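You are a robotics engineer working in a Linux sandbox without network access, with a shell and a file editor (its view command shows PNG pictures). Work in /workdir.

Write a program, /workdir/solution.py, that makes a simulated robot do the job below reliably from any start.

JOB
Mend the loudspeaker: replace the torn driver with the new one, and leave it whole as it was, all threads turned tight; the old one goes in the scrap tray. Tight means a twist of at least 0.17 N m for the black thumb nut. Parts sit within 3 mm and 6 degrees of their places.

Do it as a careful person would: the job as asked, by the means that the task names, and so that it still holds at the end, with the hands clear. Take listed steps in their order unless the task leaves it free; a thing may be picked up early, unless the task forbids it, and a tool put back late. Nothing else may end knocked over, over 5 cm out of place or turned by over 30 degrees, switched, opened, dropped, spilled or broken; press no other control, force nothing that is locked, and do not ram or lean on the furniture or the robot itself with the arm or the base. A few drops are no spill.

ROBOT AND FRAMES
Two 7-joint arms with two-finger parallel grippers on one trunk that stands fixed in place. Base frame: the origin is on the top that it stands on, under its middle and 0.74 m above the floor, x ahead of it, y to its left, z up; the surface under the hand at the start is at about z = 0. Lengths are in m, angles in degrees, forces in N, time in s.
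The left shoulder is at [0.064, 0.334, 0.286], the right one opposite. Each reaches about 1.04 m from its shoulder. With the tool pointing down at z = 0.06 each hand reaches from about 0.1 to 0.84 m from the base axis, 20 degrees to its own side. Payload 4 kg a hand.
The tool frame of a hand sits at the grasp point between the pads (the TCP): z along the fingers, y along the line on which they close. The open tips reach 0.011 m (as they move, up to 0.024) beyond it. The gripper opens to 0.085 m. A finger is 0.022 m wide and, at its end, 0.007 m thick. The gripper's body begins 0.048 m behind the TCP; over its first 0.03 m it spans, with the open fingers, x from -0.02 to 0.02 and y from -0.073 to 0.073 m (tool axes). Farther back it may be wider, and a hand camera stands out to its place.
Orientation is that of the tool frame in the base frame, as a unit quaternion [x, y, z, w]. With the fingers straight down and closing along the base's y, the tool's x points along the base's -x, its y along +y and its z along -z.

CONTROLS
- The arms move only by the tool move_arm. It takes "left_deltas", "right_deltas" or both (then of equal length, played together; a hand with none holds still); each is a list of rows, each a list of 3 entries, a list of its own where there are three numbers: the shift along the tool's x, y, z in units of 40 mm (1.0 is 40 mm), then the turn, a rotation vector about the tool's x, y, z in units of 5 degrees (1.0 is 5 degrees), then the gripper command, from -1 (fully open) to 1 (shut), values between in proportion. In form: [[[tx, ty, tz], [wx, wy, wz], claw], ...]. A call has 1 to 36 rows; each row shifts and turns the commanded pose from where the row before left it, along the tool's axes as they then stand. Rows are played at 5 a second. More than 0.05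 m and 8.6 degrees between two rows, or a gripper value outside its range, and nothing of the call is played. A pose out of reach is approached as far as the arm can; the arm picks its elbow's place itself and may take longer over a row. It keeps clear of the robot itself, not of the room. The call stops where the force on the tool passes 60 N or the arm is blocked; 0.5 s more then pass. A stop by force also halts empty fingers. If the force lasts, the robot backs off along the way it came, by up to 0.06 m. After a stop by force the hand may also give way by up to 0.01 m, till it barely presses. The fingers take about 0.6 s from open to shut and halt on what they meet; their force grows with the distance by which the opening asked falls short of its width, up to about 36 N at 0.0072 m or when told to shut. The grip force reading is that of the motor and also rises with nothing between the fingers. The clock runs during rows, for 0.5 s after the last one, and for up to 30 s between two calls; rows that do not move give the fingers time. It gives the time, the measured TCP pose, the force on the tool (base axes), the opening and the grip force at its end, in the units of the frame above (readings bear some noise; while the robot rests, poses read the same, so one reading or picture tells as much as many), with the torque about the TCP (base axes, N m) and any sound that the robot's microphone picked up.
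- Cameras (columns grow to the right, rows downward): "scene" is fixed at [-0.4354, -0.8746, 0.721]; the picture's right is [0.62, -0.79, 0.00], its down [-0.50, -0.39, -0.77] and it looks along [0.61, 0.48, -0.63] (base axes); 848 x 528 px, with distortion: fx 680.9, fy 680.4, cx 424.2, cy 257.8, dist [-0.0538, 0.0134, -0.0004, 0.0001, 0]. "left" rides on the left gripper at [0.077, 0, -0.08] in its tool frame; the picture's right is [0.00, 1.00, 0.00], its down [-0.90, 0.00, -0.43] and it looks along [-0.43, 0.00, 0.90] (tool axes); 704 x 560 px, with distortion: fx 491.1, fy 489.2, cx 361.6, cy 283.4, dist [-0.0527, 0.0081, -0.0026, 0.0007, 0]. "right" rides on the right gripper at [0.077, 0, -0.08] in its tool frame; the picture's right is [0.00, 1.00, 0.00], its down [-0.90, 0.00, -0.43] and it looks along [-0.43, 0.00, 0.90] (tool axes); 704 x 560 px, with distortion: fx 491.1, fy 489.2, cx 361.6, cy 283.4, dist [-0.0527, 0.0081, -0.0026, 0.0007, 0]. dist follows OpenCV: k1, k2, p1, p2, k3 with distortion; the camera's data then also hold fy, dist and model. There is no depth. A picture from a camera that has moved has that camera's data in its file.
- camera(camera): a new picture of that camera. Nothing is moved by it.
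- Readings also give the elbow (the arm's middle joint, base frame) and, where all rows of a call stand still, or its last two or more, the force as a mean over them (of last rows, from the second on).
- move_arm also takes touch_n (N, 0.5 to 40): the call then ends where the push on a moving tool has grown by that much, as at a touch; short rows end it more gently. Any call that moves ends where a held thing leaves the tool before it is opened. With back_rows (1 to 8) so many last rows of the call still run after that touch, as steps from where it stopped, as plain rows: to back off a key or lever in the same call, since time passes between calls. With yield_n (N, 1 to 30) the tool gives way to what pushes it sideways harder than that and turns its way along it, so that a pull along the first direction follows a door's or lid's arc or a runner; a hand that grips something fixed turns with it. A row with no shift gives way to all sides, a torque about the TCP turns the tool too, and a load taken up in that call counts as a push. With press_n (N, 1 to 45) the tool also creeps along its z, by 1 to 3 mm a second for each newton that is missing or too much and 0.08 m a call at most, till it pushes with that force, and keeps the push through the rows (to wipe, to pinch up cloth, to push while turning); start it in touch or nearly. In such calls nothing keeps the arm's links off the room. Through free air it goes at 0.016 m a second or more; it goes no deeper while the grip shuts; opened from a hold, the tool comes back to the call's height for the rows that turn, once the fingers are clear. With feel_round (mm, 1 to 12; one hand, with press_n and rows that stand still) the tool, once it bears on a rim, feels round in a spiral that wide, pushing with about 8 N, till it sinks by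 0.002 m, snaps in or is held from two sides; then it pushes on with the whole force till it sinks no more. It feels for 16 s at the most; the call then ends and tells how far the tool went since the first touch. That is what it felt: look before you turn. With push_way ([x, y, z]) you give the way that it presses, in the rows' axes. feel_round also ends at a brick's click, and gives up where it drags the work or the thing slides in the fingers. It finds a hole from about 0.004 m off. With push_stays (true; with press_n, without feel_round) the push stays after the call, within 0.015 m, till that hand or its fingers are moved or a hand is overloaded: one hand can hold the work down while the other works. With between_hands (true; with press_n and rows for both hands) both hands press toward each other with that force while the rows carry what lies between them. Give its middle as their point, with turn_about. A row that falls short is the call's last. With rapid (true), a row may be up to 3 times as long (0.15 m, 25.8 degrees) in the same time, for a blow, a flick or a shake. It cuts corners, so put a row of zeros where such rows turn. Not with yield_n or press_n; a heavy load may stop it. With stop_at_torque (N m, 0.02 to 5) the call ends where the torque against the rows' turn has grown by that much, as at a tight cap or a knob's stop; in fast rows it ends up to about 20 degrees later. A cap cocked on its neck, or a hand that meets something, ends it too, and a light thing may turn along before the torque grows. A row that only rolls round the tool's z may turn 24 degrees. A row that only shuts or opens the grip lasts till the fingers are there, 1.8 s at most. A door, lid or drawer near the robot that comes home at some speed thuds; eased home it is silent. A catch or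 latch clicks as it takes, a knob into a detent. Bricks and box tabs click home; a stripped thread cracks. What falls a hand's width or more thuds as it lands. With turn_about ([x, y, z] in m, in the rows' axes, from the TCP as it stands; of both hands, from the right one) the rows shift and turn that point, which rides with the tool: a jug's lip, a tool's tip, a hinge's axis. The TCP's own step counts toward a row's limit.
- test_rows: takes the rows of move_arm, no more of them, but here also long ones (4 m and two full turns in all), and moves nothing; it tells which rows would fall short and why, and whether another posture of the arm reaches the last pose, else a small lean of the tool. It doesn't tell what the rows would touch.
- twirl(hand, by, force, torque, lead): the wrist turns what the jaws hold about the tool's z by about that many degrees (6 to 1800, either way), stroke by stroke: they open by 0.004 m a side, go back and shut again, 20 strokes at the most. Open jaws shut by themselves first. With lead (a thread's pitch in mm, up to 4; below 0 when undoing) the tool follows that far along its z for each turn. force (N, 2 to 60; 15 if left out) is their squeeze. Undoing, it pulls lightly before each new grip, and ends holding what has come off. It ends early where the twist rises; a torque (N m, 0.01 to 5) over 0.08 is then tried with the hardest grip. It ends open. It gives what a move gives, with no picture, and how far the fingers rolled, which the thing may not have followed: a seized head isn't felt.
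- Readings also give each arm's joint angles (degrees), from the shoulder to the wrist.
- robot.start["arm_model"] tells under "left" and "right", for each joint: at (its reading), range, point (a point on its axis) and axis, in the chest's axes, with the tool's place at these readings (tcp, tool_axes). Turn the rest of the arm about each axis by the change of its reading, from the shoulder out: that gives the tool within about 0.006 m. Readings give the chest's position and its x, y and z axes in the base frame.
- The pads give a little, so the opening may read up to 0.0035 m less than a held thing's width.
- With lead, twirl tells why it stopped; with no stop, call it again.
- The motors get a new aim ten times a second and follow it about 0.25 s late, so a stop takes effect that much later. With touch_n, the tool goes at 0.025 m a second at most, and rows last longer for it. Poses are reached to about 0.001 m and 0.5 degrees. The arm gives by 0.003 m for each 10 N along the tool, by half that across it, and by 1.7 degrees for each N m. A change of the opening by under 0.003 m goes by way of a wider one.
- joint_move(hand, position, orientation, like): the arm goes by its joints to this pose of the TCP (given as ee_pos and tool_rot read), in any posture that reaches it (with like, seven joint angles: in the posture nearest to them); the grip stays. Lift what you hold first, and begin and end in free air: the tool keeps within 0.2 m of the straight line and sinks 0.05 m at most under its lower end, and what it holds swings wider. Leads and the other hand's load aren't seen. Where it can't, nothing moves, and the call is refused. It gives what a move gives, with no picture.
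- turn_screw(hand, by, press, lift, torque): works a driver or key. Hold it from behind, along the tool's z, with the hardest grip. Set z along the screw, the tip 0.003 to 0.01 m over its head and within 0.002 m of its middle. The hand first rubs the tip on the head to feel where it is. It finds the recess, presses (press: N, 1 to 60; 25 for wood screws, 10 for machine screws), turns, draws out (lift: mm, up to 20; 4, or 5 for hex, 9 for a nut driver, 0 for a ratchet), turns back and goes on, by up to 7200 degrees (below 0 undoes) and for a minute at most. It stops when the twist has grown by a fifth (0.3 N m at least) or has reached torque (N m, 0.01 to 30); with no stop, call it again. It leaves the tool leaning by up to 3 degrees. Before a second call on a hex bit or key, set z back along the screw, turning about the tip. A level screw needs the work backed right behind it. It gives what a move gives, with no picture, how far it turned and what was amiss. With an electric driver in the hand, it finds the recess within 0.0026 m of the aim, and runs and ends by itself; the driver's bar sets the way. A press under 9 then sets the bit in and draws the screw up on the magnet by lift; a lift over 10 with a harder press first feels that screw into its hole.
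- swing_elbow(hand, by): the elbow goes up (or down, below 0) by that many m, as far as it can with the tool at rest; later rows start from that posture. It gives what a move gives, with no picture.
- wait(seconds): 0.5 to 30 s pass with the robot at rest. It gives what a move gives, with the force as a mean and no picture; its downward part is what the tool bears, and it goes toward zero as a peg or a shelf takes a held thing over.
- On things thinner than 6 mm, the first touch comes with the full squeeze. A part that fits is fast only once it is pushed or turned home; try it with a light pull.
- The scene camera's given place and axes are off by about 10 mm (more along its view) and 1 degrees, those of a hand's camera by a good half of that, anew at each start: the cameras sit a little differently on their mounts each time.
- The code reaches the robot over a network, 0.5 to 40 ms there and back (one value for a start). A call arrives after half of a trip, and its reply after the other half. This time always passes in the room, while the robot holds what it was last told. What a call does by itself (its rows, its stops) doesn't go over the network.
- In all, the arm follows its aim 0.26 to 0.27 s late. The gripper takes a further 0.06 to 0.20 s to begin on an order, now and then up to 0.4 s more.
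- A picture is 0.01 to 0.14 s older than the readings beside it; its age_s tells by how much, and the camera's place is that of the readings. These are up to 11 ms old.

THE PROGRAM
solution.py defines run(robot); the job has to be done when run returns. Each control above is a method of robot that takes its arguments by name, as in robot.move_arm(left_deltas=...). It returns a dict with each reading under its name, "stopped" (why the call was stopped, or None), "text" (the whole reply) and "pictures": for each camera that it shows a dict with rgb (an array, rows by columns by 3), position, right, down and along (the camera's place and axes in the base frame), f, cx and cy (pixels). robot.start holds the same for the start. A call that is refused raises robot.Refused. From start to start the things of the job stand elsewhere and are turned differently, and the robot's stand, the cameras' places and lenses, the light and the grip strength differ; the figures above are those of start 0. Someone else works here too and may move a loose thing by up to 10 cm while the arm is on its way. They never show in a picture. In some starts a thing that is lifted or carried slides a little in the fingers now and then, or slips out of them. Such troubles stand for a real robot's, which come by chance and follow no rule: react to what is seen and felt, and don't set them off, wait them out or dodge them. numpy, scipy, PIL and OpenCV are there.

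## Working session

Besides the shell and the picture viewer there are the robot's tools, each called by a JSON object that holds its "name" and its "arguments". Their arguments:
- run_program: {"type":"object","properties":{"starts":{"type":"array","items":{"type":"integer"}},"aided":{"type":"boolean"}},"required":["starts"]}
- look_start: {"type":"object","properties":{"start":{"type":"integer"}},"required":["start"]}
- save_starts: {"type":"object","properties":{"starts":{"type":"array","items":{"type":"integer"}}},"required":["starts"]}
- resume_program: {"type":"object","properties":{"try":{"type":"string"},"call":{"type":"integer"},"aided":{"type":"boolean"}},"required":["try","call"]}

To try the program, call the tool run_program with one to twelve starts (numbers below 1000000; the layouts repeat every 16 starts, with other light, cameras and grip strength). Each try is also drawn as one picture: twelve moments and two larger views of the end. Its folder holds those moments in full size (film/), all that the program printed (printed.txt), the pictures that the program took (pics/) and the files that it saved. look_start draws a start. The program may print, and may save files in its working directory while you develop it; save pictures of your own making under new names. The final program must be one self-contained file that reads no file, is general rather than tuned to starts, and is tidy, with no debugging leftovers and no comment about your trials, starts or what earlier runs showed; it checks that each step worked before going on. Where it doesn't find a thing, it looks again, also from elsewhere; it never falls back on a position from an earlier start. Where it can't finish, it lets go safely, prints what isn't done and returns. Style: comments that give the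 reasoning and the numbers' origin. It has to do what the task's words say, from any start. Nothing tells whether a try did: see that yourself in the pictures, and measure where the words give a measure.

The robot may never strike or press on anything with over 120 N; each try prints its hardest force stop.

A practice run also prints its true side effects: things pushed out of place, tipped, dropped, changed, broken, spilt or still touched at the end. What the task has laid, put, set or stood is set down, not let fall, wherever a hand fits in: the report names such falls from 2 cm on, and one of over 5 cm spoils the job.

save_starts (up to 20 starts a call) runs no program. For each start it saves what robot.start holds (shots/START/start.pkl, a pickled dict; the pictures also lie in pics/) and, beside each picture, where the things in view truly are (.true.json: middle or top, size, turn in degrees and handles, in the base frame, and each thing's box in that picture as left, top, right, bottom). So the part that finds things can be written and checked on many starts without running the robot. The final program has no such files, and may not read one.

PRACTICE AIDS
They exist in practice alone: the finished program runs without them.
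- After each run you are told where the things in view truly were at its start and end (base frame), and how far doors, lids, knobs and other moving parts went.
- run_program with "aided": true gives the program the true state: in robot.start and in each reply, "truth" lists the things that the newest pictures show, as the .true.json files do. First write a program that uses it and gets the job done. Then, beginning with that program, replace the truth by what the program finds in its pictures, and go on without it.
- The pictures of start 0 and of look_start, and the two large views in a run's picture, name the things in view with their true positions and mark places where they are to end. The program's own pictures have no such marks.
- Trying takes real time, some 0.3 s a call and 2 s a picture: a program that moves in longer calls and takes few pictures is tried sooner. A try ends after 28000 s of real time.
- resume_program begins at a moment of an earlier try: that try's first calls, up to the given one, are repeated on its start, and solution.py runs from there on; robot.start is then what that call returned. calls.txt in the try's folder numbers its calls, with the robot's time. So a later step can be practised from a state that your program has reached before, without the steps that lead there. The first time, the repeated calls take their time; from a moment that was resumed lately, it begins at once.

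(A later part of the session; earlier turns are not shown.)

```bash
cd /workdir; cat dev/src/b_vision.py dev/src/d_bench.py | tail -c +29001; cat dev/lg.sh; cat dev/sub.py; sh dev/build.sh 'DEV=dict()'; (timeout 560 python3 dev/stub.py 0 0 1 2 3 4 5 6 7 > /tmp/s1.txt 2>&1 &  timeout 560 python3 dev/stub.py 0 8 9 10 11 12 13 14 15 > /tmp/s2.txt 2>&1 ; wait); cat /tmp/s1.txt /tmp/s2.txt | grep -e layout -e sim -e Trying -e refuse -e Error | cut -c1-200
```

```text
.tray is not None:
            # Its wall is taken thicker outwards, or fingers might pinch it with what lies inside.
            yield np.maximum(np.abs(from_edges(points, self.tray, TRAY_HALF - 0.0015)) - 0.0055,
                             points[..., 2] - TRAY_RIM)
        for part in self.parts:
            # Ring and driver lie within the studs, and the fingers go round them.
            if part is not but and part.foot is not None and (not part.mounted or part.kind in (NUT, GRILLE)):
                radius = GRILLE.width / 2 if part.kind is GRILLE and part.mounted else part.kind.radius
                yield from_post(points, part.foot, radius, part.foot[2] + part.kind.height)

    def room(self, points):
        """How far points are from where the wall may be."""
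        return self.leeway[LEVELS][cell_of(points)]

    def beyond(self, poses):
        """How far the hand stands out of the room that is known to be clear of the wall."""
        points = placed(np.concatenate(hand_pieces(FULL_OPENING)), np.array(poses))
        return np.maximum(-self.room(points).min(1) - 0.015, 0)

    def walled(self, links):
        """The cost of elbow and wrist being near where the wall may be. They are 0.07 and 0.05
        in radius, and the elbow drifts by up to 0.07."""
        return ((np.maximum((0.14, 0.08) - self.room(links[:, 1:3]), 0) / 0.025) ** 2).sum(1)

    def hazard(self, poses, opening, but=None, load=None, venture=0.0):
        """The cost of the hand's nearness to things at each pose, inf where it would touch.
        load is points, in the tool frame, of what it carries; venture is how far it may be
        beyond the known room if nothing else will do."""
        if not len(poses):
            return np.zeros(0)
        points = placed(np.concatenate(hand_pieces(opening) + ([] if load is None else [load])), poses)
        stands = from_stands(points).min(1)
        cost = np.where(stands > 0.004, 2 * (np.maximum(0.06 - stands, 0) / 0.04) ** 2, np.inf)
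        for gap in self.gaps(points, but):
            gap = gap.min(1)
            cost += np.where(gap > 0.0008, (np.maximum(0.02 - gap, 0) / 0.02) ** 2, np.inf)
        beyond = self.beyond(poses)
        suspicion = self.suspicion(points)
        cost += 2 * suspicion + 10 * np.clip(suspicion - 0.6, 0, 1) + 20 * (beyond > 0)
        return np.where(beyond > venture, np.inf, cost)

    def screens(self, eyes, target):
        """For some places of a camera: 0 if cabinet and robot leave target in the clear, and
        up to 1 as they come near to hiding it."""
        points = target + (eyes - target)[:, None] * np.linspace(0.05, 1, 20)[:, None]
        gaps = from_stands(points)
        if self.cabinet is not None and from_edges(target, self.cabinet, CABINET_HALF) > 0:
            gaps = np.minimum(gaps, np.maximum(from_edges(points, self.cabinet, CABINET_HALF), points[..., 2] - 0.1))
        return np.clip(1 - gaps.min(1) / 0.03, 0, 1)

    def spots(self, kind):
        """Bare places to park a part, and what speaks against each: little room round it, a
        long way from the cabinet, or something unknown in between (the leaflet's far side)."""
        rim = signed_distance(self.bare | self.footprints(0.02))[::2, ::2].ravel() - kind.radius
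        room = signed_distance(~self.footprints(0))[::2, ::2].ravel() - kind.radius
        cells = CELLS[::2, ::2].reshape(-1, 3)
        good = self.bare[::2, ::2].ravel() & (rim > 0.015) & (room > 0.025)
        for spot in self.shunned:
            good &= length(cells - spot) > 0.05
        cells, rim, room = cells[good], rim[good], room[good]
        way = np.r_[self.cabinet[:2], 0] - cells
        between = self.leeway[0][cell_of(cells[:, None] + way[:, None] * np.linspace(0, 1, 20)[:, None])].min(1)
        cost = (np.maximum(0.07 - rim, 0) / 0.03 + np.maximum(0.06 - room, 0) / 0.02
                + np.maximum(0.14 - from_stands(cells), 0) / 0.04 + 3 * length(way) + np.maximum(-between, 0) / 0.01)
        chosen = []
        for index in np.argsort(cost):
            if len(chosen) < 40 and (length(cells[chosen] - cells[index]) > 0.035).all():
                chosen.append(index)
        return cells[chosen], cost[chosen]


#!/bin/sh
# lg.sh RUN_START t0 t1 [exclude]
awk -v a=$2 -v b=$3 '$1+0>=a && $1+0<=b' /workdir/runs/$(echo $1 | sed 's/_/_start/')/log.txt | grep -v -e "${4:-XXXX}" | sed 's/  */ /g' | cut -c1-${W:-150}
import glob
def sub(a,b):
    hits=[f for f in sorted(glob.glob('/workdir/dev/src/*.py')) if a in open(f).read()]
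    assert len(hits)==1,(a,hits); s=open(hits[0]).read(); assert s.count(a)==1,(a,s.count(a)); open(hits[0],'w').write(s.replace(a,b))
layout 0
  sim 1381 cpu 10
layout 1
  sim 1432 cpu 13
layout 2
  sim 1386 cpu 14
layout 3
  sim 1402 cpu 16
layout 4
  sim 1382 cpu 17
layout 5
  sim 1354 cpu 14
layout 6
  sim 1380 cpu 16
layout 7
  sim 1398 cpu 14
layout 8
      refuse left no way is clear (0.481 -0.024 0.420 y-40 t0)
      refuse left no way is clear (0.412 0.034 0.420 y-40 t0)
  sim 1346 cpu 12
layout 9
  sim 1451 cpu 17
layout 10
  sim 1429 cpu 15
layout 11
      refuse left no way is clear (0.098 -0.172 0.155 y0 t-18)
      refuse left no way is clear (0.090 -0.169 0.155 y-65 t12)
  sim 1504 cpu 20
layout 12
  sim 1389 cpu 15
layout 13
  sim 1387 cpu 16
layout 14
  sim 1406 cpu 12
layout 15
  sim 1411 cpu 14
```

{"name": "run_program", "arguments": {"starts": [160,161,162,163,164,165,166,167,168,169,171,175], "aided": true}}

```text
start 160: the program ran to its end; ended at 1873 s after 918 calls; force stops 0; side effects: none; picture: runs/020_start160/film.png
truly, at the start (base frame, m): loudspeaker cabinet middle [0.023, -0.55, 0.051], turned -91.0 degrees; new driver middle [0.156, -0.381, 0.019], turned -56.0 degrees; round grille middle [0.038, -0.551, 0.097], turned -91.0 degrees; black thumb nut middle [0.074, -0.551, 0.104], turned -91.0 degrees; black thumb nut middle [0.007, -0.588, 0.104], turned -91.0 degrees; black thumb nut middle [0.008, -0.512, 0.104], turned -91.0 degrees; scrap tray top [0.184, -0.562, 0.004], turned 98.0 degrees; loudspeaker leaflet middle [0.4, -0.416, 0.133], turned -97.0 degrees; scrap tray middle [0.184, -0.562, 0.013], turned 98.0 degrees; camera bracket middle [0.275, 0.18, 0.045], turned -90.0 degrees
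truly, at the end (base frame, m): loudspeaker cabinet middle [0.027, -0.541, 0.051], turned -94.0 degrees; round grille middle [0.043, -0.542, 0.097], turned -94.0 degrees; black thumb nut middle [0.078, -0.544, 0.104], turned 21.0 degrees; black thumb nut middle [0.01, -0.578, 0.104], turned -30.0 degrees; black thumb nut middle [0.015, -0.502, 0.104], turned -121.0 degrees; torn driver middle [0.185, -0.565, 0.023], turned -34.0 degrees; scrap tray top [0.184, -0.562, 0.004], turned 98.0 degrees; scrap tray middle [0.184, -0.562, 0.013], turned 98.0 degrees; loudspeaker leaflet middle [0.4, -0.416, 0.133], turned -97.0 degrees
1870 The loudspeaker is mended.

start 161: the program ran to its end; ended at 1989 s after 961 calls; force stops 0; side effects: none; picture: runs/020_start161/film.png
truly, at the start (base frame, m): loudspeaker cabinet middle [0.156, -0.2, 0.051], turned -98.0 degrees; new driver middle [0.291, -0.581, 0.019], turned -74.0 degrees; round grille middle [0.172, -0.202, 0.097], turned -98.0 degrees; black thumb nut middle [0.207, -0.207, 0.104], turned -98.0 degrees; black thumb nut middle [0.136, -0.235, 0.104], turned -98.0 degrees; black thumb nut middle [0.147, -0.16, 0.104], turned -98.0 degrees; scrap tray top [0.423, -0.513, 0.004], turned 22.0 degrees; loudspeaker leaflet middle [0.518, -0.136, 0.133], turned -53.0 degrees; scrap tray middle [0.423, -0.513, 0.013], turned 22.0 degrees
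truly, at the end (base frame, m): loudspeaker cabinet middle [0.153, -0.199, 0.051], turned -102.0 degrees; round grille middle [0.169, -0.201, 0.097], turned -102.0 degrees; black thumb nut middle [0.203, -0.209, 0.104], turned 55.0 degrees; black thumb nut middle [0.131, -0.233, 0.104], turned 86.0 degrees; black thumb nut middle [0.146, -0.159, 0.104], turned 1.0 degrees; torn driver middle [0.426, -0.518, 0.023], turned 165.0 degrees; scrap tray top [0.423, -0.513, 0.004], turned 22.0 degrees; scrap tray middle [0.423, -0.513, 0.013], turned 22.0 degrees; loudspeaker leaflet middle [0.518, -0.136, 0.133], turned -53.0 degrees
1986 The loudspeaker is mended.

start 162: the program ran to its end; ended at 1909 s after 909 calls; force stops 0; side effects: none; picture: runs/020_start162/film.png
truly, at the start (base frame, m): loudspeaker cabinet middle [0.197, -0.237, 0.051], turned -74.0 degrees; new driver middle [0.164, -0.465, 0.019], turned -129.0 degrees; round grille middle [0.212, -0.233, 0.097], turned -74.0 degrees; black thumb nut middle [0.246, -0.223, 0.104], turned -74.0 degrees; black thumb nut middle [0.193, -0.278, 0.104], turned -74.0 degrees; black thumb nut middle [0.172, -0.205, 0.104], turned -74.0 degrees; scrap tray top [0.419, -0.443, 0.004], turned 0.0 degrees; loudspeaker leaflet middle [0.501, -0.176, 0.133], turned -39.0 degrees; scrap tray middle [0.419, -0.443, 0.013], turned 0.0 degrees
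truly, at the end (base frame, m): loudspeaker cabinet middle [0.196, -0.237, 0.051], turned -75.0 degrees; round grille middle [0.21, -0.233, 0.097], turned -75.0 degrees; black thumb nut middle [0.245, -0.224, 0.104], turned 76.0 degrees; black thumb nut middle [0.191, -0.278, 0.104], turned -23.0 degrees; black thumb nut middle [0.171, -0.204, 0.104], turned 9.0 degrees; torn driver middle [0.419, -0.443, 0.023], turned 31.0 degrees; scrap tray top [0.419, -0.443, 0.004], turned 0.0 degrees; loudspeaker leaflet middle [0.501, -0.176, 0.133], turned -39.0 degrees; scrap tray middle [0.419, -0.443, 0.013], turned 0.0 degrees
1905 The loudspeaker is mended.

start 163: the program ran to its end; ended at 1893 s after 865 calls; force stops 0; side effects: none; picture: runs/020_start163/film.png
truly, at the start (base frame, m): loudspeaker cabinet middle [0.207, -0.256, 0.051], turned -101.0 degrees; new driver middle [0.264, -0.481, 0.019], turned 165.0 degrees; round grille middle [0.222, -0.259, 0.097], turned -101.0 degrees; black thumb nut middle [0.257, -0.266, 0.104], turned -101.0 degrees; black thumb nut middle [0.185, -0.291, 0.104], turned -101.0 degrees; black thumb nut middle [0.199, -0.216, 0.104], turned -101.0 degrees; scrap tray top [0.407, -0.414, 0.004], turned 83.0 degrees; loudspeaker leaflet middle [0.5, -0.138, 0.133], turned -39.0 degrees; scrap tray middle [0.407, -0.414, 0.013], turned 83.0 degrees
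truly, at the end (base frame, m): loudspeaker cabinet middle [0.207, -0.255, 0.051], turned -101.0 degrees; round grille middle [0.211, -0.248, 0.097], turned 19.0 degrees; black thumb nut middle [0.257, -0.265, 0.104], turned 26.0 degrees; black thumb nut middle [0.185, -0.29, 0.104], turned -37.0 degrees; black thumb nut middle [0.199, -0.215, 0.104], turned 43.0 degrees; torn driver middle [0.407, -0.414, 0.023], turned 40.0 degrees; scrap tray top [0.407, -0.414, 0.004], turned 83.0 degrees; scrap tray middle [0.407, -0.414, 0.013], turned 83.0 degrees; loudspeaker leaflet middle [0.5, -0.138, 0.133], turned -39.0 degrees
1632 Trying to screw on nut 3: nut 3 has slid in the fingers
1889 The loudspeaker is mended.

start 164: the program ran to its end; ended at 1775 s after 797 calls; force stops 0; side effects: none; picture: runs/020_start164/film.png
truly, at the start (base frame, m): loudspeaker cabinet middle [0.222, -0.246, 0.051], turned -114.0 degrees; new driver middle [0.188, -0.437, 0.019], turned 138.0 degrees; round grille middle [0.236, -0.252, 0.097], turned -114.0 degrees; black thumb nut middle [0.268, -0.266, 0.104], turned -114.0 degrees; black thumb nut middle [0.192, -0.274, 0.104], turned -114.0 degrees; black thumb nut middle [0.223, -0.205, 0.104], turned -114.0 degrees; scrap tray top [0.383, -0.399, 0.004], turned 143.0 degrees; loudspeaker leaflet middle [0.472, -0.185, 0.133], turned -46.0 degrees; scrap tray middle [0.383, -0.399, 0.013], turned 143.0 degrees
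truly, at the end (base frame, m): loudspeaker cabinet middle [0.222, -0.246, 0.051], turned -115.0 degrees; round grille middle [0.236, -0.254, 0.097], turned -115.0 degrees; black thumb nut middle [0.268, -0.268, 0.104], turned -10.0 degrees; black thumb nut middle [0.192, -0.275, 0.104], turned 105.0 degrees; black thumb nut middle [0.224, -0.206, 0.104], turned -1.0 degrees; torn driver middle [0.381, -0.399, 0.023], turned -103.0 degrees; scrap tray top [0.383, -0.399, 0.004], turned 143.0 degrees; loudspeaker leaflet middle [0.472, -0.185, 0.133], turned -46.0 degrees; scrap tray middle [0.383, -0.399, 0.013], turned 143.0 degrees
1772 The loudspeaker is mended.

start 165: the program ran to its end; ended at 1764 s after 794 calls; force stops 0; side effects: none; picture: runs/020_start165/film.png
truly, at the start (base frame, m): loudspeaker cabinet middle [0.161, 0.154, 0.051], turned 77.0 degrees; new driver middle [0.016, 0.11, 0.019], turned -139.0 degrees; round grille middle [0.146, 0.157, 0.097], turned 77.0 degrees; black thumb nut middle [0.111, 0.165, 0.104], turned 77.0 degrees; black thumb nut middle [0.184, 0.187, 0.104], turned 77.0 degrees; black thumb nut middle [0.167, 0.113, 0.104], turned 77.0 degrees; scrap tray top [0.223, 0.416, 0.004], turned -60.0 degrees; scrap tray middle [0.223, 0.416, 0.013], turned -60.0 degrees
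truly, at the end (base frame, m): loudspeaker cabinet middle [0.161, 0.153, 0.051], turned 76.0 degrees; new driver middle [0.154, 0.155, 0.078], turned 150.0 degrees; round grille middle [0.146, 0.158, 0.097], turned 76.0 degrees; black thumb nut middle [0.112, 0.165, 0.104], turned 173.0 degrees; black thumb nut middle [0.185, 0.187, 0.104], turned 173.0 degrees; black thumb nut middle [0.167, 0.113, 0.104], turned -170.0 degrees; torn driver middle [0.223, 0.416, 0.023], turned 72.0 degrees; scrap tray top [0.223, 0.416, 0.004], turned -60.0 degrees; scrap tray middle [0.223, 0.416, 0.013], turned -60.0 degrees; loudspeaker leaflet middle [-0.172, 0.105, 0.133], turned 91.0 degrees
1761 The loudspeaker is mended.

start 166: the program ran to its end; ended at 9783 s after 3825 calls; force stops 0; side effects: none; picture: runs/020_start166/film.png
truly, at the start (base frame, m): loudspeaker cabinet middle [0.209, -0.282, 0.051], turned -52.0 degrees; new driver middle [0.23, -0.502, 0.019], turned -67.0 degrees; round grille middle [0.221, -0.273, 0.097], turned -52.0 degrees; black thumb nut middle [0.249, -0.251, 0.104], turned -52.0 degrees; black thumb nut middle [0.221, -0.322, 0.104], turned -52.0 degrees; black thumb nut middle [0.173, -0.262, 0.104], turned -52.0 degrees; scrap tray top [0.382, -0.382, 0.004], turned -45.0 degrees; loudspeaker leaflet middle [0.341, -0.016, 0.133], turned -44.0 degrees; scrap tray middle [0.382, -0.382, 0.013], turned -45.0 degrees
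truly, at the end (base frame, m): loudspeaker cabinet middle [0.209, -0.281, 0.051], turned -51.0 degrees; new driver middle [0.23, -0.502, 0.019], turned -67.0 degrees; red spacer ring middle [0.213, -0.277, 0.099], turned -51.0 degrees; round grille middle [0.678, -0.299, 0.012], turned 37.0 degrees; black thumb nut middle [0.119, -0.16, 0.015], turned 25.0 degrees; black thumb nut middle [0.161, -0.08, 0.015], turned 160.0 degrees; torn driver middle [0.214, -0.277, 0.078], turned -51.0 degrees; scrap tray top [0.382, -0.382, 0.004], turned -45.0 degrees; scrap tray middle [0.382, -0.382, 0.013], turned -45.0 degrees; loudspeaker leaflet middle [0.341, -0.016, 0.133], turned -44.0 degrees
908 Trying to put the grille on the table: it left the fingers
2017 Trying to put the grille on the table: the grille is not to be seen
3452 Trying to put the grille on the table: the grille is not to be seen
4776 Trying to put the grille on the table: the grille is not to be seen
5950 Trying to put the grille on the table: the grille is not to be seen
7217 Trying to put the grille on the table: the grille is not to be seen
8559 Trying to put the grille on the table: the grille is not to be seen
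9780 Trying to put the grille on the table: the grille is not to be seen
9780 Not done: put the grille on the table; put the spacer ring on the table; put the torn driver in the scrap tray; put the new driver in its place; put the spacer ring in its place; put the grille in its place; screw on nut 1; screw on nut 2; screw on nut 3

start 167: the program ran to its end; ended at 1941 s after 879 calls; force stops 0; side effects: none; picture: runs/020_start167/film.png
truly, at the start (base frame, m): loudspeaker cabinet middle [0.228, -0.359, 0.051], turned -61.0 degrees; new driver middle [0.335, -0.569, 0.019], turned 21.0 degrees; round grille middle [0.242, -0.351, 0.097], turned -61.0 degrees; black thumb nut middle [0.273, -0.334, 0.104], turned -61.0 degrees; black thumb nut middle [0.234, -0.399, 0.104], turned -61.0 degrees; black thumb nut middle [0.197, -0.333, 0.104], turned -61.0 degrees; scrap tray top [0.453, -0.452, 0.004], turned -45.0 degrees; loudspeaker leaflet middle [0.405, -0.11, 0.133], turned -34.0 degrees; scrap tray middle [0.453, -0.452, 0.013], turned -45.0 degrees
truly, at the end (base frame, m): loudspeaker cabinet middle [0.23, -0.361, 0.051], turned -61.0 degrees; round grille middle [0.243, -0.354, 0.097], turned -61.0 degrees; black thumb nut middle [0.274, -0.337, 0.104], turned 64.0 degrees; black thumb nut middle [0.235, -0.402, 0.104], turned 125.0 degrees; black thumb nut middle [0.198, -0.335, 0.104], turned -33.0 degrees; torn driver middle [0.457, -0.449, 0.023], turned -59.0 degrees; scrap tray top [0.453, -0.452, 0.004], turned -45.0 degrees; loudspeaker leaflet middle [0.405, -0.11, 0.133], turned -34.0 degrees; scrap tray middle [0.453, -0.452, 0.013], turned -45.0 degrees
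1938 The loudspeaker is mended.

start 168: the program ran to its end; ended at 1808 s after 837 calls; force stops 0; side effects: none; picture: runs/020_start168/film.png
truly, at the start (base frame, m): loudspeaker cabinet middle [0.324, -0.312, 0.051], turned -14.0 degrees; new driver middle [0.161, -0.379, 0.019], turned 30.0 degrees; round grille middle [0.328, -0.297, 0.097], turned -14.0 degrees; black thumb nut middle [0.337, -0.263, 0.104], turned -14.0 degrees; black thumb nut middle [0.357, -0.336, 0.104], turned -14.0 degrees; black thumb nut middle [0.283, -0.318, 0.104], turned -14.0 degrees; scrap tray top [0.453, -0.452, 0.004], turned -45.0 degrees; loudspeaker leaflet middle [0.499, -0.129, 0.133], turned -38.0 degrees; scrap tray middle [0.453, -0.452, 0.013], turned -45.0 degrees
truly, at the end (base frame, m): loudspeaker cabinet middle [0.324, -0.312, 0.051], turned -15.0 degrees; round grille middle [0.328, -0.297, 0.097], turned -15.0 degrees; black thumb nut middle [0.337, -0.263, 0.104], turned 114.0 degrees; black thumb nut middle [0.357, -0.337, 0.104], turned 147.0 degrees; black thumb nut middle [0.283, -0.317, 0.104], turned 81.0 degrees; torn driver middle [0.453, -0.452, 0.023], turned 50.0 degrees; scrap tray top [0.453, -0.452, 0.004], turned -45.0 degrees; scrap tray middle [0.453, -0.452, 0.013], turned -45.0 degrees; loudspeaker leaflet middle [0.499, -0.129, 0.133], turned -38.0 degrees
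1805 The loudspeaker is mended.

start 169: the program ran to its end; ended at 1998 s after 921 calls; force stops 0; side effects: none; picture: runs/020_start169/film.png
truly, at the start (base frame, m): loudspeaker cabinet middle [0.232, -0.284, 0.051], turned -54.0 degrees; new driver middle [0.262, -0.516, 0.019], turned -11.0 degrees; round grille middle [0.245, -0.275, 0.097], turned -54.0 degrees; black thumb nut middle [0.273, -0.254, 0.104], turned -54.0 degrees; black thumb nut middle [0.242, -0.323, 0.104], turned -54.0 degrees; black thumb nut middle [0.197, -0.262, 0.104], turned -54.0 degrees; scrap tray top [0.391, -0.425, 0.004], turned 159.0 degrees; loudspeaker leaflet middle [0.509, -0.19, 0.133], turned -46.0 degrees; scrap tray middle [0.391, -0.425, 0.013], turned 159.0 degrees
truly, at the end (base frame, m): loudspeaker cabinet middle [0.232, -0.282, 0.051], turned -54.0 degrees; round grille middle [0.245, -0.274, 0.097], turned -54.0 degrees; black thumb nut middle [0.273, -0.252, 0.104], turned 94.0 degrees; black thumb nut middle [0.243, -0.322, 0.104], turned 82.0 degrees; black thumb nut middle [0.198, -0.261, 0.104], turned -78.0 degrees; torn driver middle [0.391, -0.423, 0.023], turned 7.0 degrees; scrap tray top [0.391, -0.425, 0.004], turned 159.0 degrees; scrap tray middle [0.391, -0.425, 0.013], turned 159.0 degrees; loudspeaker leaflet middle [0.509, -0.19, 0.133], turned -46.0 degrees
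1000 Trying to put the new driver in its place: it left the fingers
1280 Trying to screw on nut 1: nut 1 has slid in the fingers
1995 The loudspeaker is mended.

start 171: the program ran to its end; ended at 2229 s after 1102 calls; force stops 0; side effects: none; picture: runs/020_start171/film.png
truly, at the start (base frame, m): loudspeaker cabinet middle [0.096, -0.167, 0.051], turned 144.0 degrees; new driver middle [0.168, 0.041, 0.019], turned 89.0 degrees; round grille middle [0.087, -0.18, 0.097], turned 144.0 degrees; black thumb nut middle [0.066, -0.208, 0.104], turned 144.0 degrees; black thumb nut middle [0.074, -0.132, 0.104], turned 144.0 degrees; black thumb nut middle [0.136, -0.177, 0.104], turned 144.0 degrees; scrap tray top [0.126, 0.169, 0.004], turned 37.0 degrees; red end stop middle [0.22, -0.62, 0.007], turned 90.0 degrees
truly, at the end (base frame, m): loudspeaker cabinet middle [0.081, -0.169, 0.051], turned 129.0 degrees; round grille middle [0.069, -0.179, 0.097], turned 129.0 degrees; black thumb nut middle [0.041, -0.2, 0.104], turned 83.0 degrees; black thumb nut middle [0.069, -0.129, 0.104], turned 147.0 degrees; black thumb nut middle [0.116, -0.189, 0.104], turned -103.0 degrees; torn driver middle [0.128, 0.168, 0.023], turned 74.0 degrees; scrap tray top [0.126, 0.169, 0.004], turned 37.0 degrees; loudspeaker leaflet middle [-0.207, -0.167, 0.133], turned 95.0 degrees; scrap tray middle [0.126, 0.169, 0.013], turned 37.0 degrees; red end stop middle [0.22, -0.62, 0.007], turned 90.0 degrees; red end stop middle [0.22, -0.68, 0.007], turned 90.0 degrees
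2225 The loudspeaker is mended.

start 175: the program ran to its end; ended at 1874 s after 852 calls; force stops 0; side effects: none; picture: runs/020_start175/film.png
truly, at the start (base frame, m): loudspeaker cabinet middle [0.236, -0.25, 0.051], turned -98.0 degrees; new driver middle [0.374, -0.647, 0.019], turned 60.0 degrees; round grille middle [0.251, -0.252, 0.097], turned -98.0 degrees; black thumb nut middle [0.286, -0.257, 0.104], turned -98.0 degrees; black thumb nut middle [0.215, -0.285, 0.104], turned -98.0 degrees; black thumb nut middle [0.226, -0.21, 0.104], turned -98.0 degrees; scrap tray top [0.444, -0.4, 0.004], turned -154.0 degrees; loudspeaker leaflet middle [0.533, -0.177, 0.133], turned -40.0 degrees; scrap tray middle [0.444, -0.4, 0.013], turned -154.0 degrees
truly, at the end (base frame, m): loudspeaker cabinet middle [0.235, -0.248, 0.051], turned -100.0 degrees; round grille middle [0.251, -0.25, 0.097], turned -100.0 degrees; black thumb nut middle [0.285, -0.257, 0.104], turned 66.0 degrees; black thumb nut middle [0.214, -0.283, 0.104], turned 128.0 degrees; black thumb nut middle [0.227, -0.208, 0.104], turned -18.0 degrees; torn driver middle [0.444, -0.4, 0.023], turned 24.0 degrees; scrap tray top [0.444, -0.4, 0.004], turned -154.0 degrees; scrap tray middle [0.444, -0.4, 0.013], turned -154.0 degrees; loudspeaker leaflet middle [0.533, -0.177, 0.133], turned -40.0 degrees
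1871 The loudspeaker is mended.
```

```bash
cd /workdir; W=200 sh dev/lg.sh 020_166 860 1130 carve | head -70
```

```text
 861.5 drive left (160.7 -80.4 73.9 y-20.0 t-0.0) top 0.17 q [82. 34. 8.] elb 0.02
 861.5 see_hold nut 3 True [1.00] sunk 1.3 foot-plan [-0.8 -0.2 -1.3] dtilt -0.1 w 0.0246 | err [-0. 0.6 -0.4] yaw 161.0 tilt 0
 865.9 creep True to 31.7 at (162.1 -79.9 38.8 y-20.1 t-0.1) f [-0.2 -0.7 -0.2]
 869.0 see_part nut 3 True [1.00] [161.6 -79.9 0. ] | err [0.6 0.1 0. ] yaw 160.0 tilt 0
 869.0 STEP 4 put the grille on the table calls 365 cpu 18
 869.0 plan_pick the grille on the table left (218.4 -272.5 112.1 y-140.0 t18.0) (539.0 -294.4 27.1 y-80.0 t18.0)
 880.8 swing left [ 56. 41. -20. 72. -4. 62. 71.]
 883.1 drive left (218.4 -272.5 157.1 y-140.0 t18.0) top 0.20 q [ 57. 48. -20.] elb 0.06
 884.3 see_cabinet True [1.00] [ 214.2 -276.7] 309.09 | err [0. 0. 0.] yaw 0.1 tilt 0
 884.3 see_part the grille True [0.25] [ 214.4 -276.7 85. ] | err [0.6 0. 0. ] yaw 0.1 tilt 0
 891.9 creep False to 112.1 at (220.0 -272.4 112.4 y-140.1 t17.7) f [ 0.2 0.8 -0.8]
 895.7 creep False to 116.1 at (219.0 -273.1 116.7 y-140.1 t17.7) f [-0.1 0.8 -0.7]
 899.5 creep False to 133.1 at (217.2 -272.7 134.0 y-140.1 t17.7) f [ 0.3 0.2 -0.5]
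 901.3 see_hold the grille True [0.25] sunk 0.0 foot-plan [ 1.2 -0.1 1. ] dtilt -0.3 w 0.058 | err [ 0.4 0.6 -0.1] yaw -51.0 tilt 0
 908.3 SOUND ['thud']
 908.3 STOP stopped in row 14 (left hand): the held thing left the tool; the commanded pose is now the measured one [0.5393, -0.293, 0.0575] [0.7, 0.3, -0.2] 0.0
 908.3 text ['heard: thud']
 908.3 PRINT Trying to put the grille on the table: it left the fingers
 912.1 STEP 4 put the grille on the table calls 385 cpu 20
 917.0 drive left (510.2 -241.3 335.7 y-60.0 t25.0) top 0.34 q [49. 43. -4.] elb 0.01
 917.0 likely the grille [(0.62, [671.7, -287.7, 0.0]), (0.49, [643.1, -464.6, 0.0]), (0.48, [696.1, -411.7, 0.0])]
 921.3 drive left (551.1 -229.8 359.4 y-30.0 t35.0) top 0.36 q [59. 39. 11.] elb 0.01
 921.3 likely the grille [(0.64, [671.7, -287.7, 0.0]), (0.47, [643.1, -459.3, 0.0]), (0.47, [743.8, -364.0, 0.0])]
 925.4 drive left (488.6 -143.0 335.7 y-30.0 t25.0) top 0.36 q [58. 29. 9.] elb 0.01
 925.4 likely the grille [(0.59, [671.7, -287.7, 0.0]), (0.44, [436.5, -205.0, 0.0]), (0.43, [521.2, -130.8, 0.0])]
 929.5 drive left (390.2 -241.3 335.7 y-60.0 t25.0) top 0.34 q [58. 31. -3.] elb 0.01
 929.5 likely the grille [(0.58, [675.9, -285.6, 0.0]), (0.47, [450.6, -198.0, 0.0]), (0.4, [581.3, -21.4, 0.0])]
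 935.7 drive left (594.0 -266.9 184.1 y-15.0 t35.0) top 0.34 q [64. 58. 22.] elb 0.04
 943.5 drive left (412.4 34.3 330.0 y-40.0 t0.0) top 0.33 q [46. 20. 8.] elb 0.01
 956.0 drive right (691.7 -267.7 200.6 y45.0 t0.0) top 0.33 q [ -7. 54. -36.] elb 0.08
 963.5 swing right [ 10. 47. -17. 61. 28. 77. 75.]
 963.5 drive right (652.6 -216.2 187.1 y105.0 t-15.0) top 0.20 q [ 10. 47. -17.] elb 0.05
 963.5 fallen [ 673.5 -284.8 21.3] []
 963.5 fallen [ 669.1 -273.3 67.9] []
 963.5 examine False [ 671.7 -287.7 0. ] | err [-11.8 18.7 0. ] yaw 37.0 tilt 180
 968.5 drive right (555.3 -403.5 340.4 y30.0 t12.0) top 0.34 q [-20. 20. -10.] elb 0.02
 968.5 likely the grille [(0.71, [669.6, -438.2, 0.0]), (0.69, [616.6, -491.1, 0.0]), (0.68, [574.2, -538.8, 0.0])]
 975.9 drive right (633.7 -402.3 195.6 y-45.0 t25.0) top 0.34 q [14. 32. 19.] elb 0.04
 988.5 drive right (632.6 -374.1 187.1 y120.0 t-15.0) top 0.20 q [-13. 40. -28.] elb 0.08
1007.2 drive right (521.9 -523.4 315.1 y-150.0 t-15.0) top 0.32 q [-12. 22. 29.] elb 0.05
1007.2 fallen [ 637.7 -468.5 18.7] []
1007.2 fallen [ 676.4 -428.1 20.3] []
1007.2 examine False [ 669.6 -438.2 0. ] | err [ -13.9 -131.8 0. ] yaw 37.0 tilt 180
1016.1 drive right (580.7 -455.3 195.6 y-45.0 t25.0) top 0.32 q [ 4. 25. 13.] elb 0.02
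1028.5 drive right (579.6 -427.0 187.1 y120.0 t-15.0) top 0.20 q [-26. 36. -36.] elb 0.10
1046.2 drive right (496.0 -611.7 315.1 y-135.0 t-15.0) top 0.32 q [-34. 28. 14.] elb 0.02
1046.2 fallen [ 586.2 -522.5 18.7] []
1046.2 fallen [ 624.1 -483.1 19.4] []
1046.2 examine False [ 616.6 -491.1 0. ] | err [ -66.9 -184.8 0. ] yaw 37.0 tilt 180
1054.5 drive right (429.8 -285.7 340.4 y-30.0 t12.0) top 0.34 q [ 3. 2. -11.] elb 0.01
1054.5 likely the grille [(0.56, [341.1, -141.4, 0.0]), (0.42, [298.7, -104.4, 0.0]), (0.42, [447.1, -205.0, 0.0])]
1061.1 drive right (538.3 -503.0 195.6 y-45.0 t25.0) top 0.34 q [-11. 21. 2.] elb 0.00
1075.0 swing right [-29. 29. -28. 97. 33. 52. 105.]
1075.0 drive right (537.2 -474.7 187.1 y120.0 t-15.0) top 0.20 q [-29. 29. -28.] elb 0.07
1096.2 drive right (453.6 -659.4 315.1 y-135.0 t-15.0) top 0.32 q [-36. 29. 24.] elb 0.04
1096.2 fallen [ 545.4 -563.2 18.8] []
1096.2 fallen [ 593. -514.2 19.7] []
1096.2 examine False [ 574.2 -538.8 0. ] | err [-109.3 -232.5 0. ] yaw 37.0 tilt 180
1102.5 drive right (681.4 -354.6 195.6 y-45.0 t25.0) top 0.32 q [10. 37. 6.] elb 0.01
1116.7 swing right [ 1. 44. -12. 66. 24. 67. 102.]
1116.7 drive right (680.3 -326.4 187.1 y120.0 t-15.0) top 0.20 q [ 1. 44. -12.] elb 0.04
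```

```bash
cd /workdir; grep -e grille runs/020_start163/log.txt | sed 's/  */ /g' | cut -c1-200
```

```text
 866.2 STEP 4 put the grille on the table calls 366 cpu 18
 866.2 plan_pick the grille on the table left (217.5 -258.2 111.5 y-10.0 t-12.0) (201.9 96.7 26.5 y-60.0 t-12.0)
 874.7 see_part the grille True [0.23] [ 213.7 -257.6 85. ] | err [ 0.8 -0.4 0. ] yaw 0.2 tilt 0
 891.5 see_hold the grille True [0.23] sunk 0.0 foot-plan [ 1. -0.2 0.6] dtilt -0.2 w 0.0574 | err [0.3 0.2 0. ] yaw -105.0 tilt 0
 899.2 see_hold the grille True [0.23] sunk 0.0 foot-plan [ 1. -0.3 0.5] dtilt 0.0 w 0.0574 | err [ 0.4 -0.3 -0.3] yaw -155.0 tilt 0
 906.4 see_part the grille True [0.24] [199.4 100.7 0. ] | err [ 0.2 -0.7 0. ] yaw 0.2 tilt 0
1071.5 STEP 9 put the grille in its place calls 476 cpu 28
1071.5 plan_pick the grille in its place left (201.0 97.2 26.5 y-65.0 t-12.0) (217.0 -258.6 111.5 y-10.0 t-12.0)
1085.6 see_part the grille False [1.00] [199.4 100.7 0. ] | err [36.2 46.3 0. ] yaw 0.2 tilt 0
1096.3 likely the grille [(0.74, [164.1, 54.8, 0.0]), (0.43, [286.9, -66.2, 0.0]), (0.35, [350.4, 262.3, 0.0])]
1124.4 find_part the grille lean 0.0 yaw 84 [162.9 54.3 0. ] | err [-0.3 -0.1 0. ] yaw -156.0 tilt 0
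1124.4 replan: the grille was moved
1124.4 plan_pick the grille in its place left (161.8 52.7 25.7 y55.0 t6.0) (214.5 -256.5 110.7 y-129.6 t6.0)
1130.6 see_part the grille True [0.22] [162.8 54.6 0. ] | err [-0.4 0.2 0. ] yaw -120.2 tilt 0
1141.5 see_hold the grille True [0.22] sunk 0.0 foot-plan [ 0.2 -0.3 0.4] dtilt -0.4 w 0.0579 | err [-0.3 -0.1 -0.9] yaw -156.0 tilt 0
1159.6 see_hold the grille True [0.22] sunk 0.0 foot-plan [ 0.2 -0.3 0.4] dtilt -0.0 w 0.0579 | err [-0.3 0.3 -0.4] yaw 20.0 tilt 0
1161.2 see_hold the grille True [0.98] sunk 0.0 foot-plan [ 0.1 -0.3 0.5] dtilt 0.0 w 0.0579 | err [-0.3 0.6 -0.2] yaw 20.0 tilt 0
1170.5 see_part the grille True [0.29] [ 213.2 -258. 85. ] | err [0. 0.7 0. ] yaw -120.7 tilt 0
```

View /workdir/runs/020_start166/film.png

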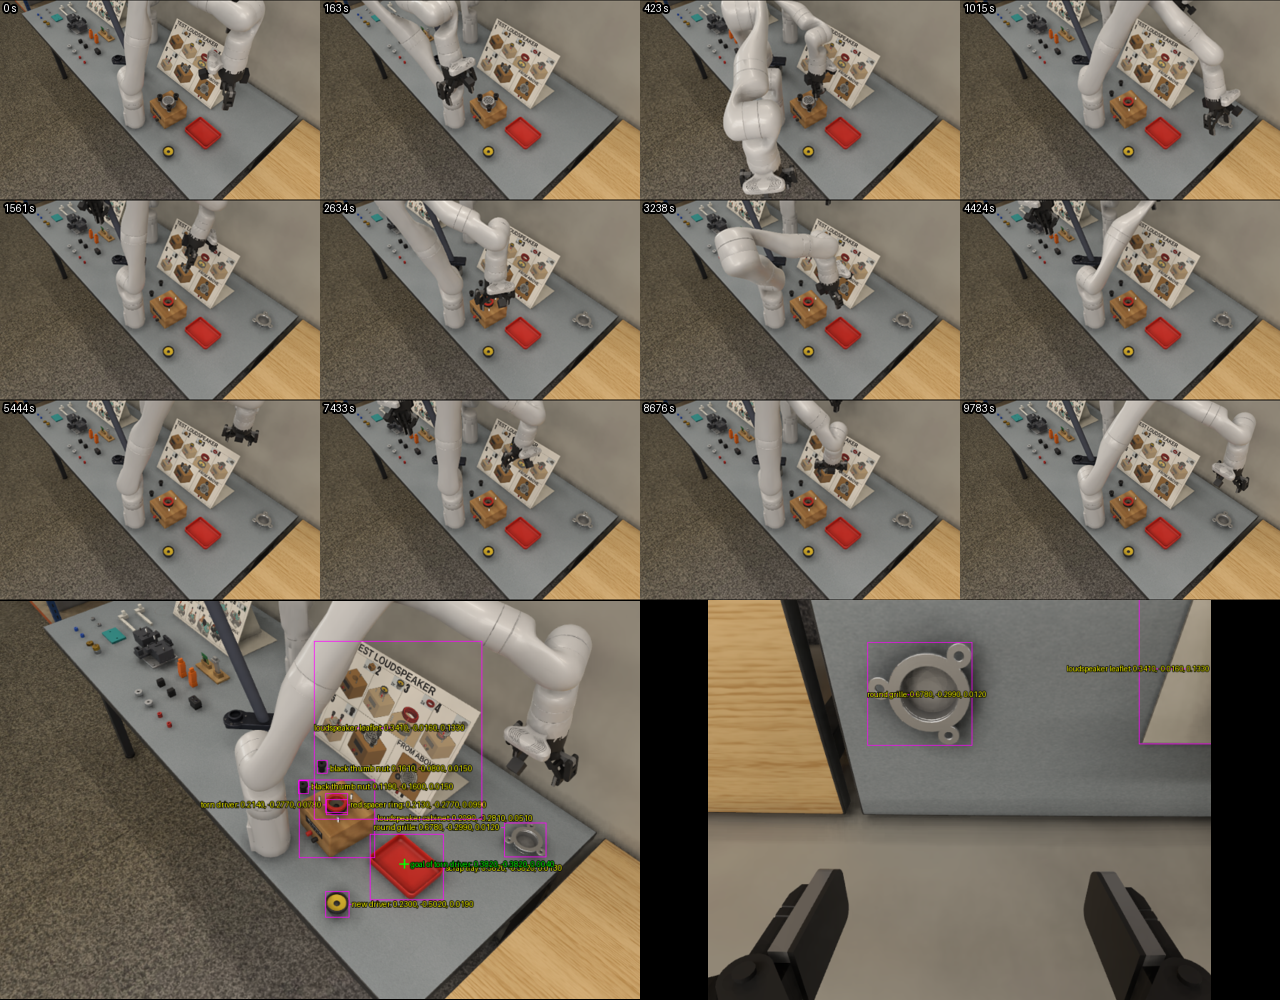

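```bash
cd /workdir; cat /tmp/t2.py; cat dev/exa.py; cat dev/lib.py | head -40; cat dev/p4.py; cat /tmp/t4.py; ls runs/020_start166/cam_09* ; du -sh runs; df -h /workdir | tail -1
```

```text
exec(open('/workdir/dev/shw.py').read().split("if __name__")[0])
ims=[]
for a in sys.argv[1:]:
    run,t=a.split(':'); f=nearest_cam(run,float(t))
    p,d=cam(f); im=gamma(p); im[p.hidden>0,2]=np.minimum(im[p.hidden>0,2].astype(int)+50,255); ims.append(label(im,run+' '+f[-10:-4]))
tile(ims,4,0.65)
# replay of examine on recorded triples
exec(open('/workdir/dev/shw.py').read().split("if __name__")[0])
class S(Scout):
    def __init__(s): pass
    def view(s,*a):
        p,c=s.q.pop(0); return type('A',(),dict(tone=c['tone']))(),p
s=S(); bad=[]; out=[]
for a in sys.argv[1:]:
    d0=f'/workdir/runs/{a.replace("_","_start")}'; fs=sorted(glob.glob(d0+'/cam_*.pkl')); ts=np.array([float(f[-10:-4]) for f in fs]); seen={}
    d=load(d0+'/state_99.pkl'); b=s.bench=Bench(d['bench']['open_spots']); b.tray=d['bench']['tray']; b.set_cabinet(d['bench']['cabinet']); name=None
    for l in open(d0+'/log.txt'):
        w=l.split()
        if len(w)>2 and w[1]=='see_hold': name=w[2] if w[2]=='nut' else w[3]
        if len(w)<2 or w[1]!='examine' or name is None: continue
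        k=np.abs(ts-float(w[0])).argmin(); spot=np.array(re.findall(r'-?[\d.]+',l.split('[')[1].split(']')[0]),float)/1000
        s.q=[cam(f) for f in fs[k-2:k+1]]; pics=[p for p,_ in s.q]
        x=[x for _,c in s.q for x in c['truth'] if 'centre' in x and name in x['name'] and length(np.array(x['centre'][:2])-spot[:2])<0.05 and (name!='nut' or abs(x['centre'][2]-0.104)>0.002)]
        key=(name,tuple(np.round(x[0]['centre'],2)),x[0]['tilt']) if x else 'none'; seen[key]=seen.get(key,0)+1
        if seen[key]>(2 if x else 5): continue
        part={'nut':b.nuts[0],'new':b.new,'spacer':b.ring,'grille':b.grille,'torn':b.torn}[name]; part.handled=True; part.lose(None); t=time.time()
        r=s.examine(part,spot); t=time.time()-t
        if r:
            pts=np.concatenate(part.kind.placed(spin(part.yaw),part.foot)); ax=spin(part.yaw)@[np.sin(np.radians(part.kind.lean)),0,np.cos(np.radians(part.kind.lean))]
            c=part.foot+UP*part.kind.waist+ax*(part.kind.upright.height/2-part.kind.upright.waist)
        ok=(r and x and abs(part.kind.lean-x[-1]['tilt'])<6 and length(c-x[-1]['centre'])<0.003) or (not r and not x)
        out.append(f"{name[:2]}{x[-1]['tilt'] if x else '-'}{'' if ok else '!%s@%s'%(a,w[0])}")
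        if not ok:
            print(a,w[0],r,x and (x[-1]['centre'],x[-1]['tilt']),r and (c*1000,part.kind.lean))
            for p in pics:
                im=gamma(p); im[p.hidden>0,2]=np.minimum(im[p.hidden>0,2].astype(int)+50,255)
                if r: draw(im,p,[part.kind.body],spin(part.yaw),part.foot)
                bad.append(label(crop(im,p.pixel(np.array(x[-1]['centre']) if x else spot),100,1.5),f'{a} {w[0]}'))
        part.lose(None); part.kind=part.kind.upright
print(' '.join(out),'%.1fs'%t)
if bad: tile(bad[:30],6,1,out=f'/tmp/m{sys.argv[1][-1]}.png')
import glob,pickle,json,os,time
exec(''.join(open(f).read() for f in sorted(glob.glob('/workdir/dev/src/[a-y]_*.py'))))
np.set_printoptions(precision=2, suppress=True, linewidth=200)
def load(f): return pickle.load(open(sorted(glob.glob(f))[0],'rb'))
def gamma(p): return (255*(p.data['rgb'][:,:,::-1]/255.)**0.75).astype('u1')
def tile(ims,cols,sc,out='/tmp/m.png'):
    ims=[cv2.resize(i,None,fx=sc,fy=sc,interpolation=cv2.INTER_AREA) for i in ims]; h=max(i.shape[0] for i in ims); w=max(i.shape[1] for i in ims)
    M=np.zeros((-(-len(ims)//cols)*h,cols*w,3),'u1')
    for k,i in enumerate(ims): M[k//cols*h:k//cols*h+i.shape[0],k%cols*w:k%cols*w+i.shape[1]]=i
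    cv2.imwrite(out,M)
def draw(im,p,outlines,axes,foot,col=(0,255,0)):
    for o in outlines:
        for u in p.pixel(rim_points(p,o,axes,foot)[0]@axes.T+foot): cv2.circle(im,tuple(np.clip(np.rint(u),-9,9999).astype(int).tolist()),1,col,-1)
    return im
def truths(i):
    d={}
    for j in [k for k in map(int,os.listdir('/workdir/shots')) if k%16==i%16]:
      for f in ('scene','left','right'):
        for x in json.load(open(f'/workdir/shots/{j}/pics/000_{f}.true.json'))['things']:
            if 'centre' in x: d[x['name']]=x
    return d
def cam(f,mount=None):
    d=load(f); rgb=d['pic']['rgb']
    if rgb.ndim<3: rgb=cv2.imdecode(rgb,cv2.IMREAD_UNCHANGED)
    p=Picture({**d['pic'],'rgb':rgb}, d['mount'] if mount is None else mount)
    if 'hidden' in d: p.hidden=np.unpackbits(d['hidden'])[:p.hidden.size].reshape(p.hidden.shape).copy()
    return p,d
def label(im,t): cv2.putText(im,t,(6,24),0,0.8,(0,255,255),2); return im
def probe(job):
    b = job.bench; choices = [(arm, tilt) for tilt in TILTS for arm in job.arms]
    def shift(part):
        first = [1]
        def go():
            job.locate(part)
            if first or job.holder(part):
                first.clear(); job.put(job.holder(part) or job.pick(part, ON_TABLE, choices), ON_TABLE)
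        return go
    for k in range(3):
        ST['step'] = 20 + k; log('ROUND', k)
        if not job.attempt('shift new', shift(b.new)): break
    ST['step'] = 30
    if job.attempt('nut', partial(job.unscrew, b.nuts[0])):
        for k in range(3):
            ST['step'] = 31 + k; log('ROUND', k)
            if not job.attempt('shift nut', shift(b.nuts[0])): break
import sys; sys.argv=['x','0']
exec(open('/workdir/dev/stub.py').read())
for i,pos in ((9,(0.22,-0.08)),(9,(0.3,-0.5)),(12,(0.2216,-0.3548)),(2,(0.1786,-0.4638))):
  for kind,lean,yaw in ((NUT,180,0),(NUT,80,21),(NUT,80,111),(DRIVER,73,55),(DRIVER,73,-178),(DRIVER,180,0)):
    r=Stub(i); j=J(r); r.job=j; j.T=truths(i); j.layout=i; j.normal=45; j.survey(); b=j.bench
    p=b.nuts[0] if kind is NUT else b.new; p.lose(None); p.kind=kind.leaning(lean); p.foot=np.r_[pos,0]; p.yaw=yaw; b.refresh(); o=[]
    for p.shifts in (0,1):
        try: t=time.time(); arm,h,take,put,foot=j.plan_righting(p,ON_TABLE); o.append(f'{arm.side} t{take[4]:.0f} -> {f(put)} {time.time()-t:.0f}s')
        except NoWay as e: o.append('none')
    print(i,pos,'nut' if kind is NUT else 'drv',lean,yaw,o)
runs/020_start166/cam_0901.3.pkl
runs/020_start166/cam_0917.0.pkl
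runs/020_start166/cam_0921.3.pkl
runs/020_start166/cam_0925.4.pkl
runs/020_start166/cam_0929.5.pkl
runs/020_start166/cam_0935.7.pkl
runs/020_start166/cam_0956.0.pkl
runs/020_start166/cam_0963.5.pkl
runs/020_start166/cam_0968.5.pkl
runs/020_start166/cam_0975.9.pkl
runs/020_start166/cam_0988.5.pkl
8.2G	runs
/dev/vda        252G  9.8G   72G  13% /
```

```bash
cd /workdir; cat dev/shw.py | head -30; python3 /tmp/t2.py 020_166:917 020_166:921 020_166:925 020_166:929 020_166:935 020_166:956 020_166:963 020_166:968
```

```text
# shw.py run:time:name ...  crops round the true thing
exec(open('/workdir/dev/lib.py').read())
import sys
def nearest_cam(run,t):
    fs=sorted(glob.glob(f'/workdir/runs/{run.replace("_","_start")}/cam_*.pkl')); return min(fs,key=lambda f:abs(float(f[-10:-4])-t))
def crop(im,c,h=110,sc=2):
    c=np.array(c).astype(int); big=cv2.copyMakeBorder(im,400,400,400,400,0); c=np.clip(c,-250,900)+400
    return cv2.resize(big[c[1]-h:c[1]+h,c[0]-h:c[0]+h],None,fx=sc,fy=sc)
if __name__=='__main__':
    ims=[]
    for a in sys.argv[1:]:
        run,t,name=a.split(':'); p,d=cam(nearest_cam(run,float(t)))
        c=[x for x in d['truth'] if name in x['name'] and 'centre' in x]
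        if 'nut' in name: c=[x for x in c if abs(x['centre'][2]-0.104)>0.002] or c
        print(a,c[:1])
        im=gamma(p); ims.append(label(crop(im,p.pixel(np.array(c[0]['centre'])) if c else p.middle,130,1.5),a))
    tile(ims,4,1)
```

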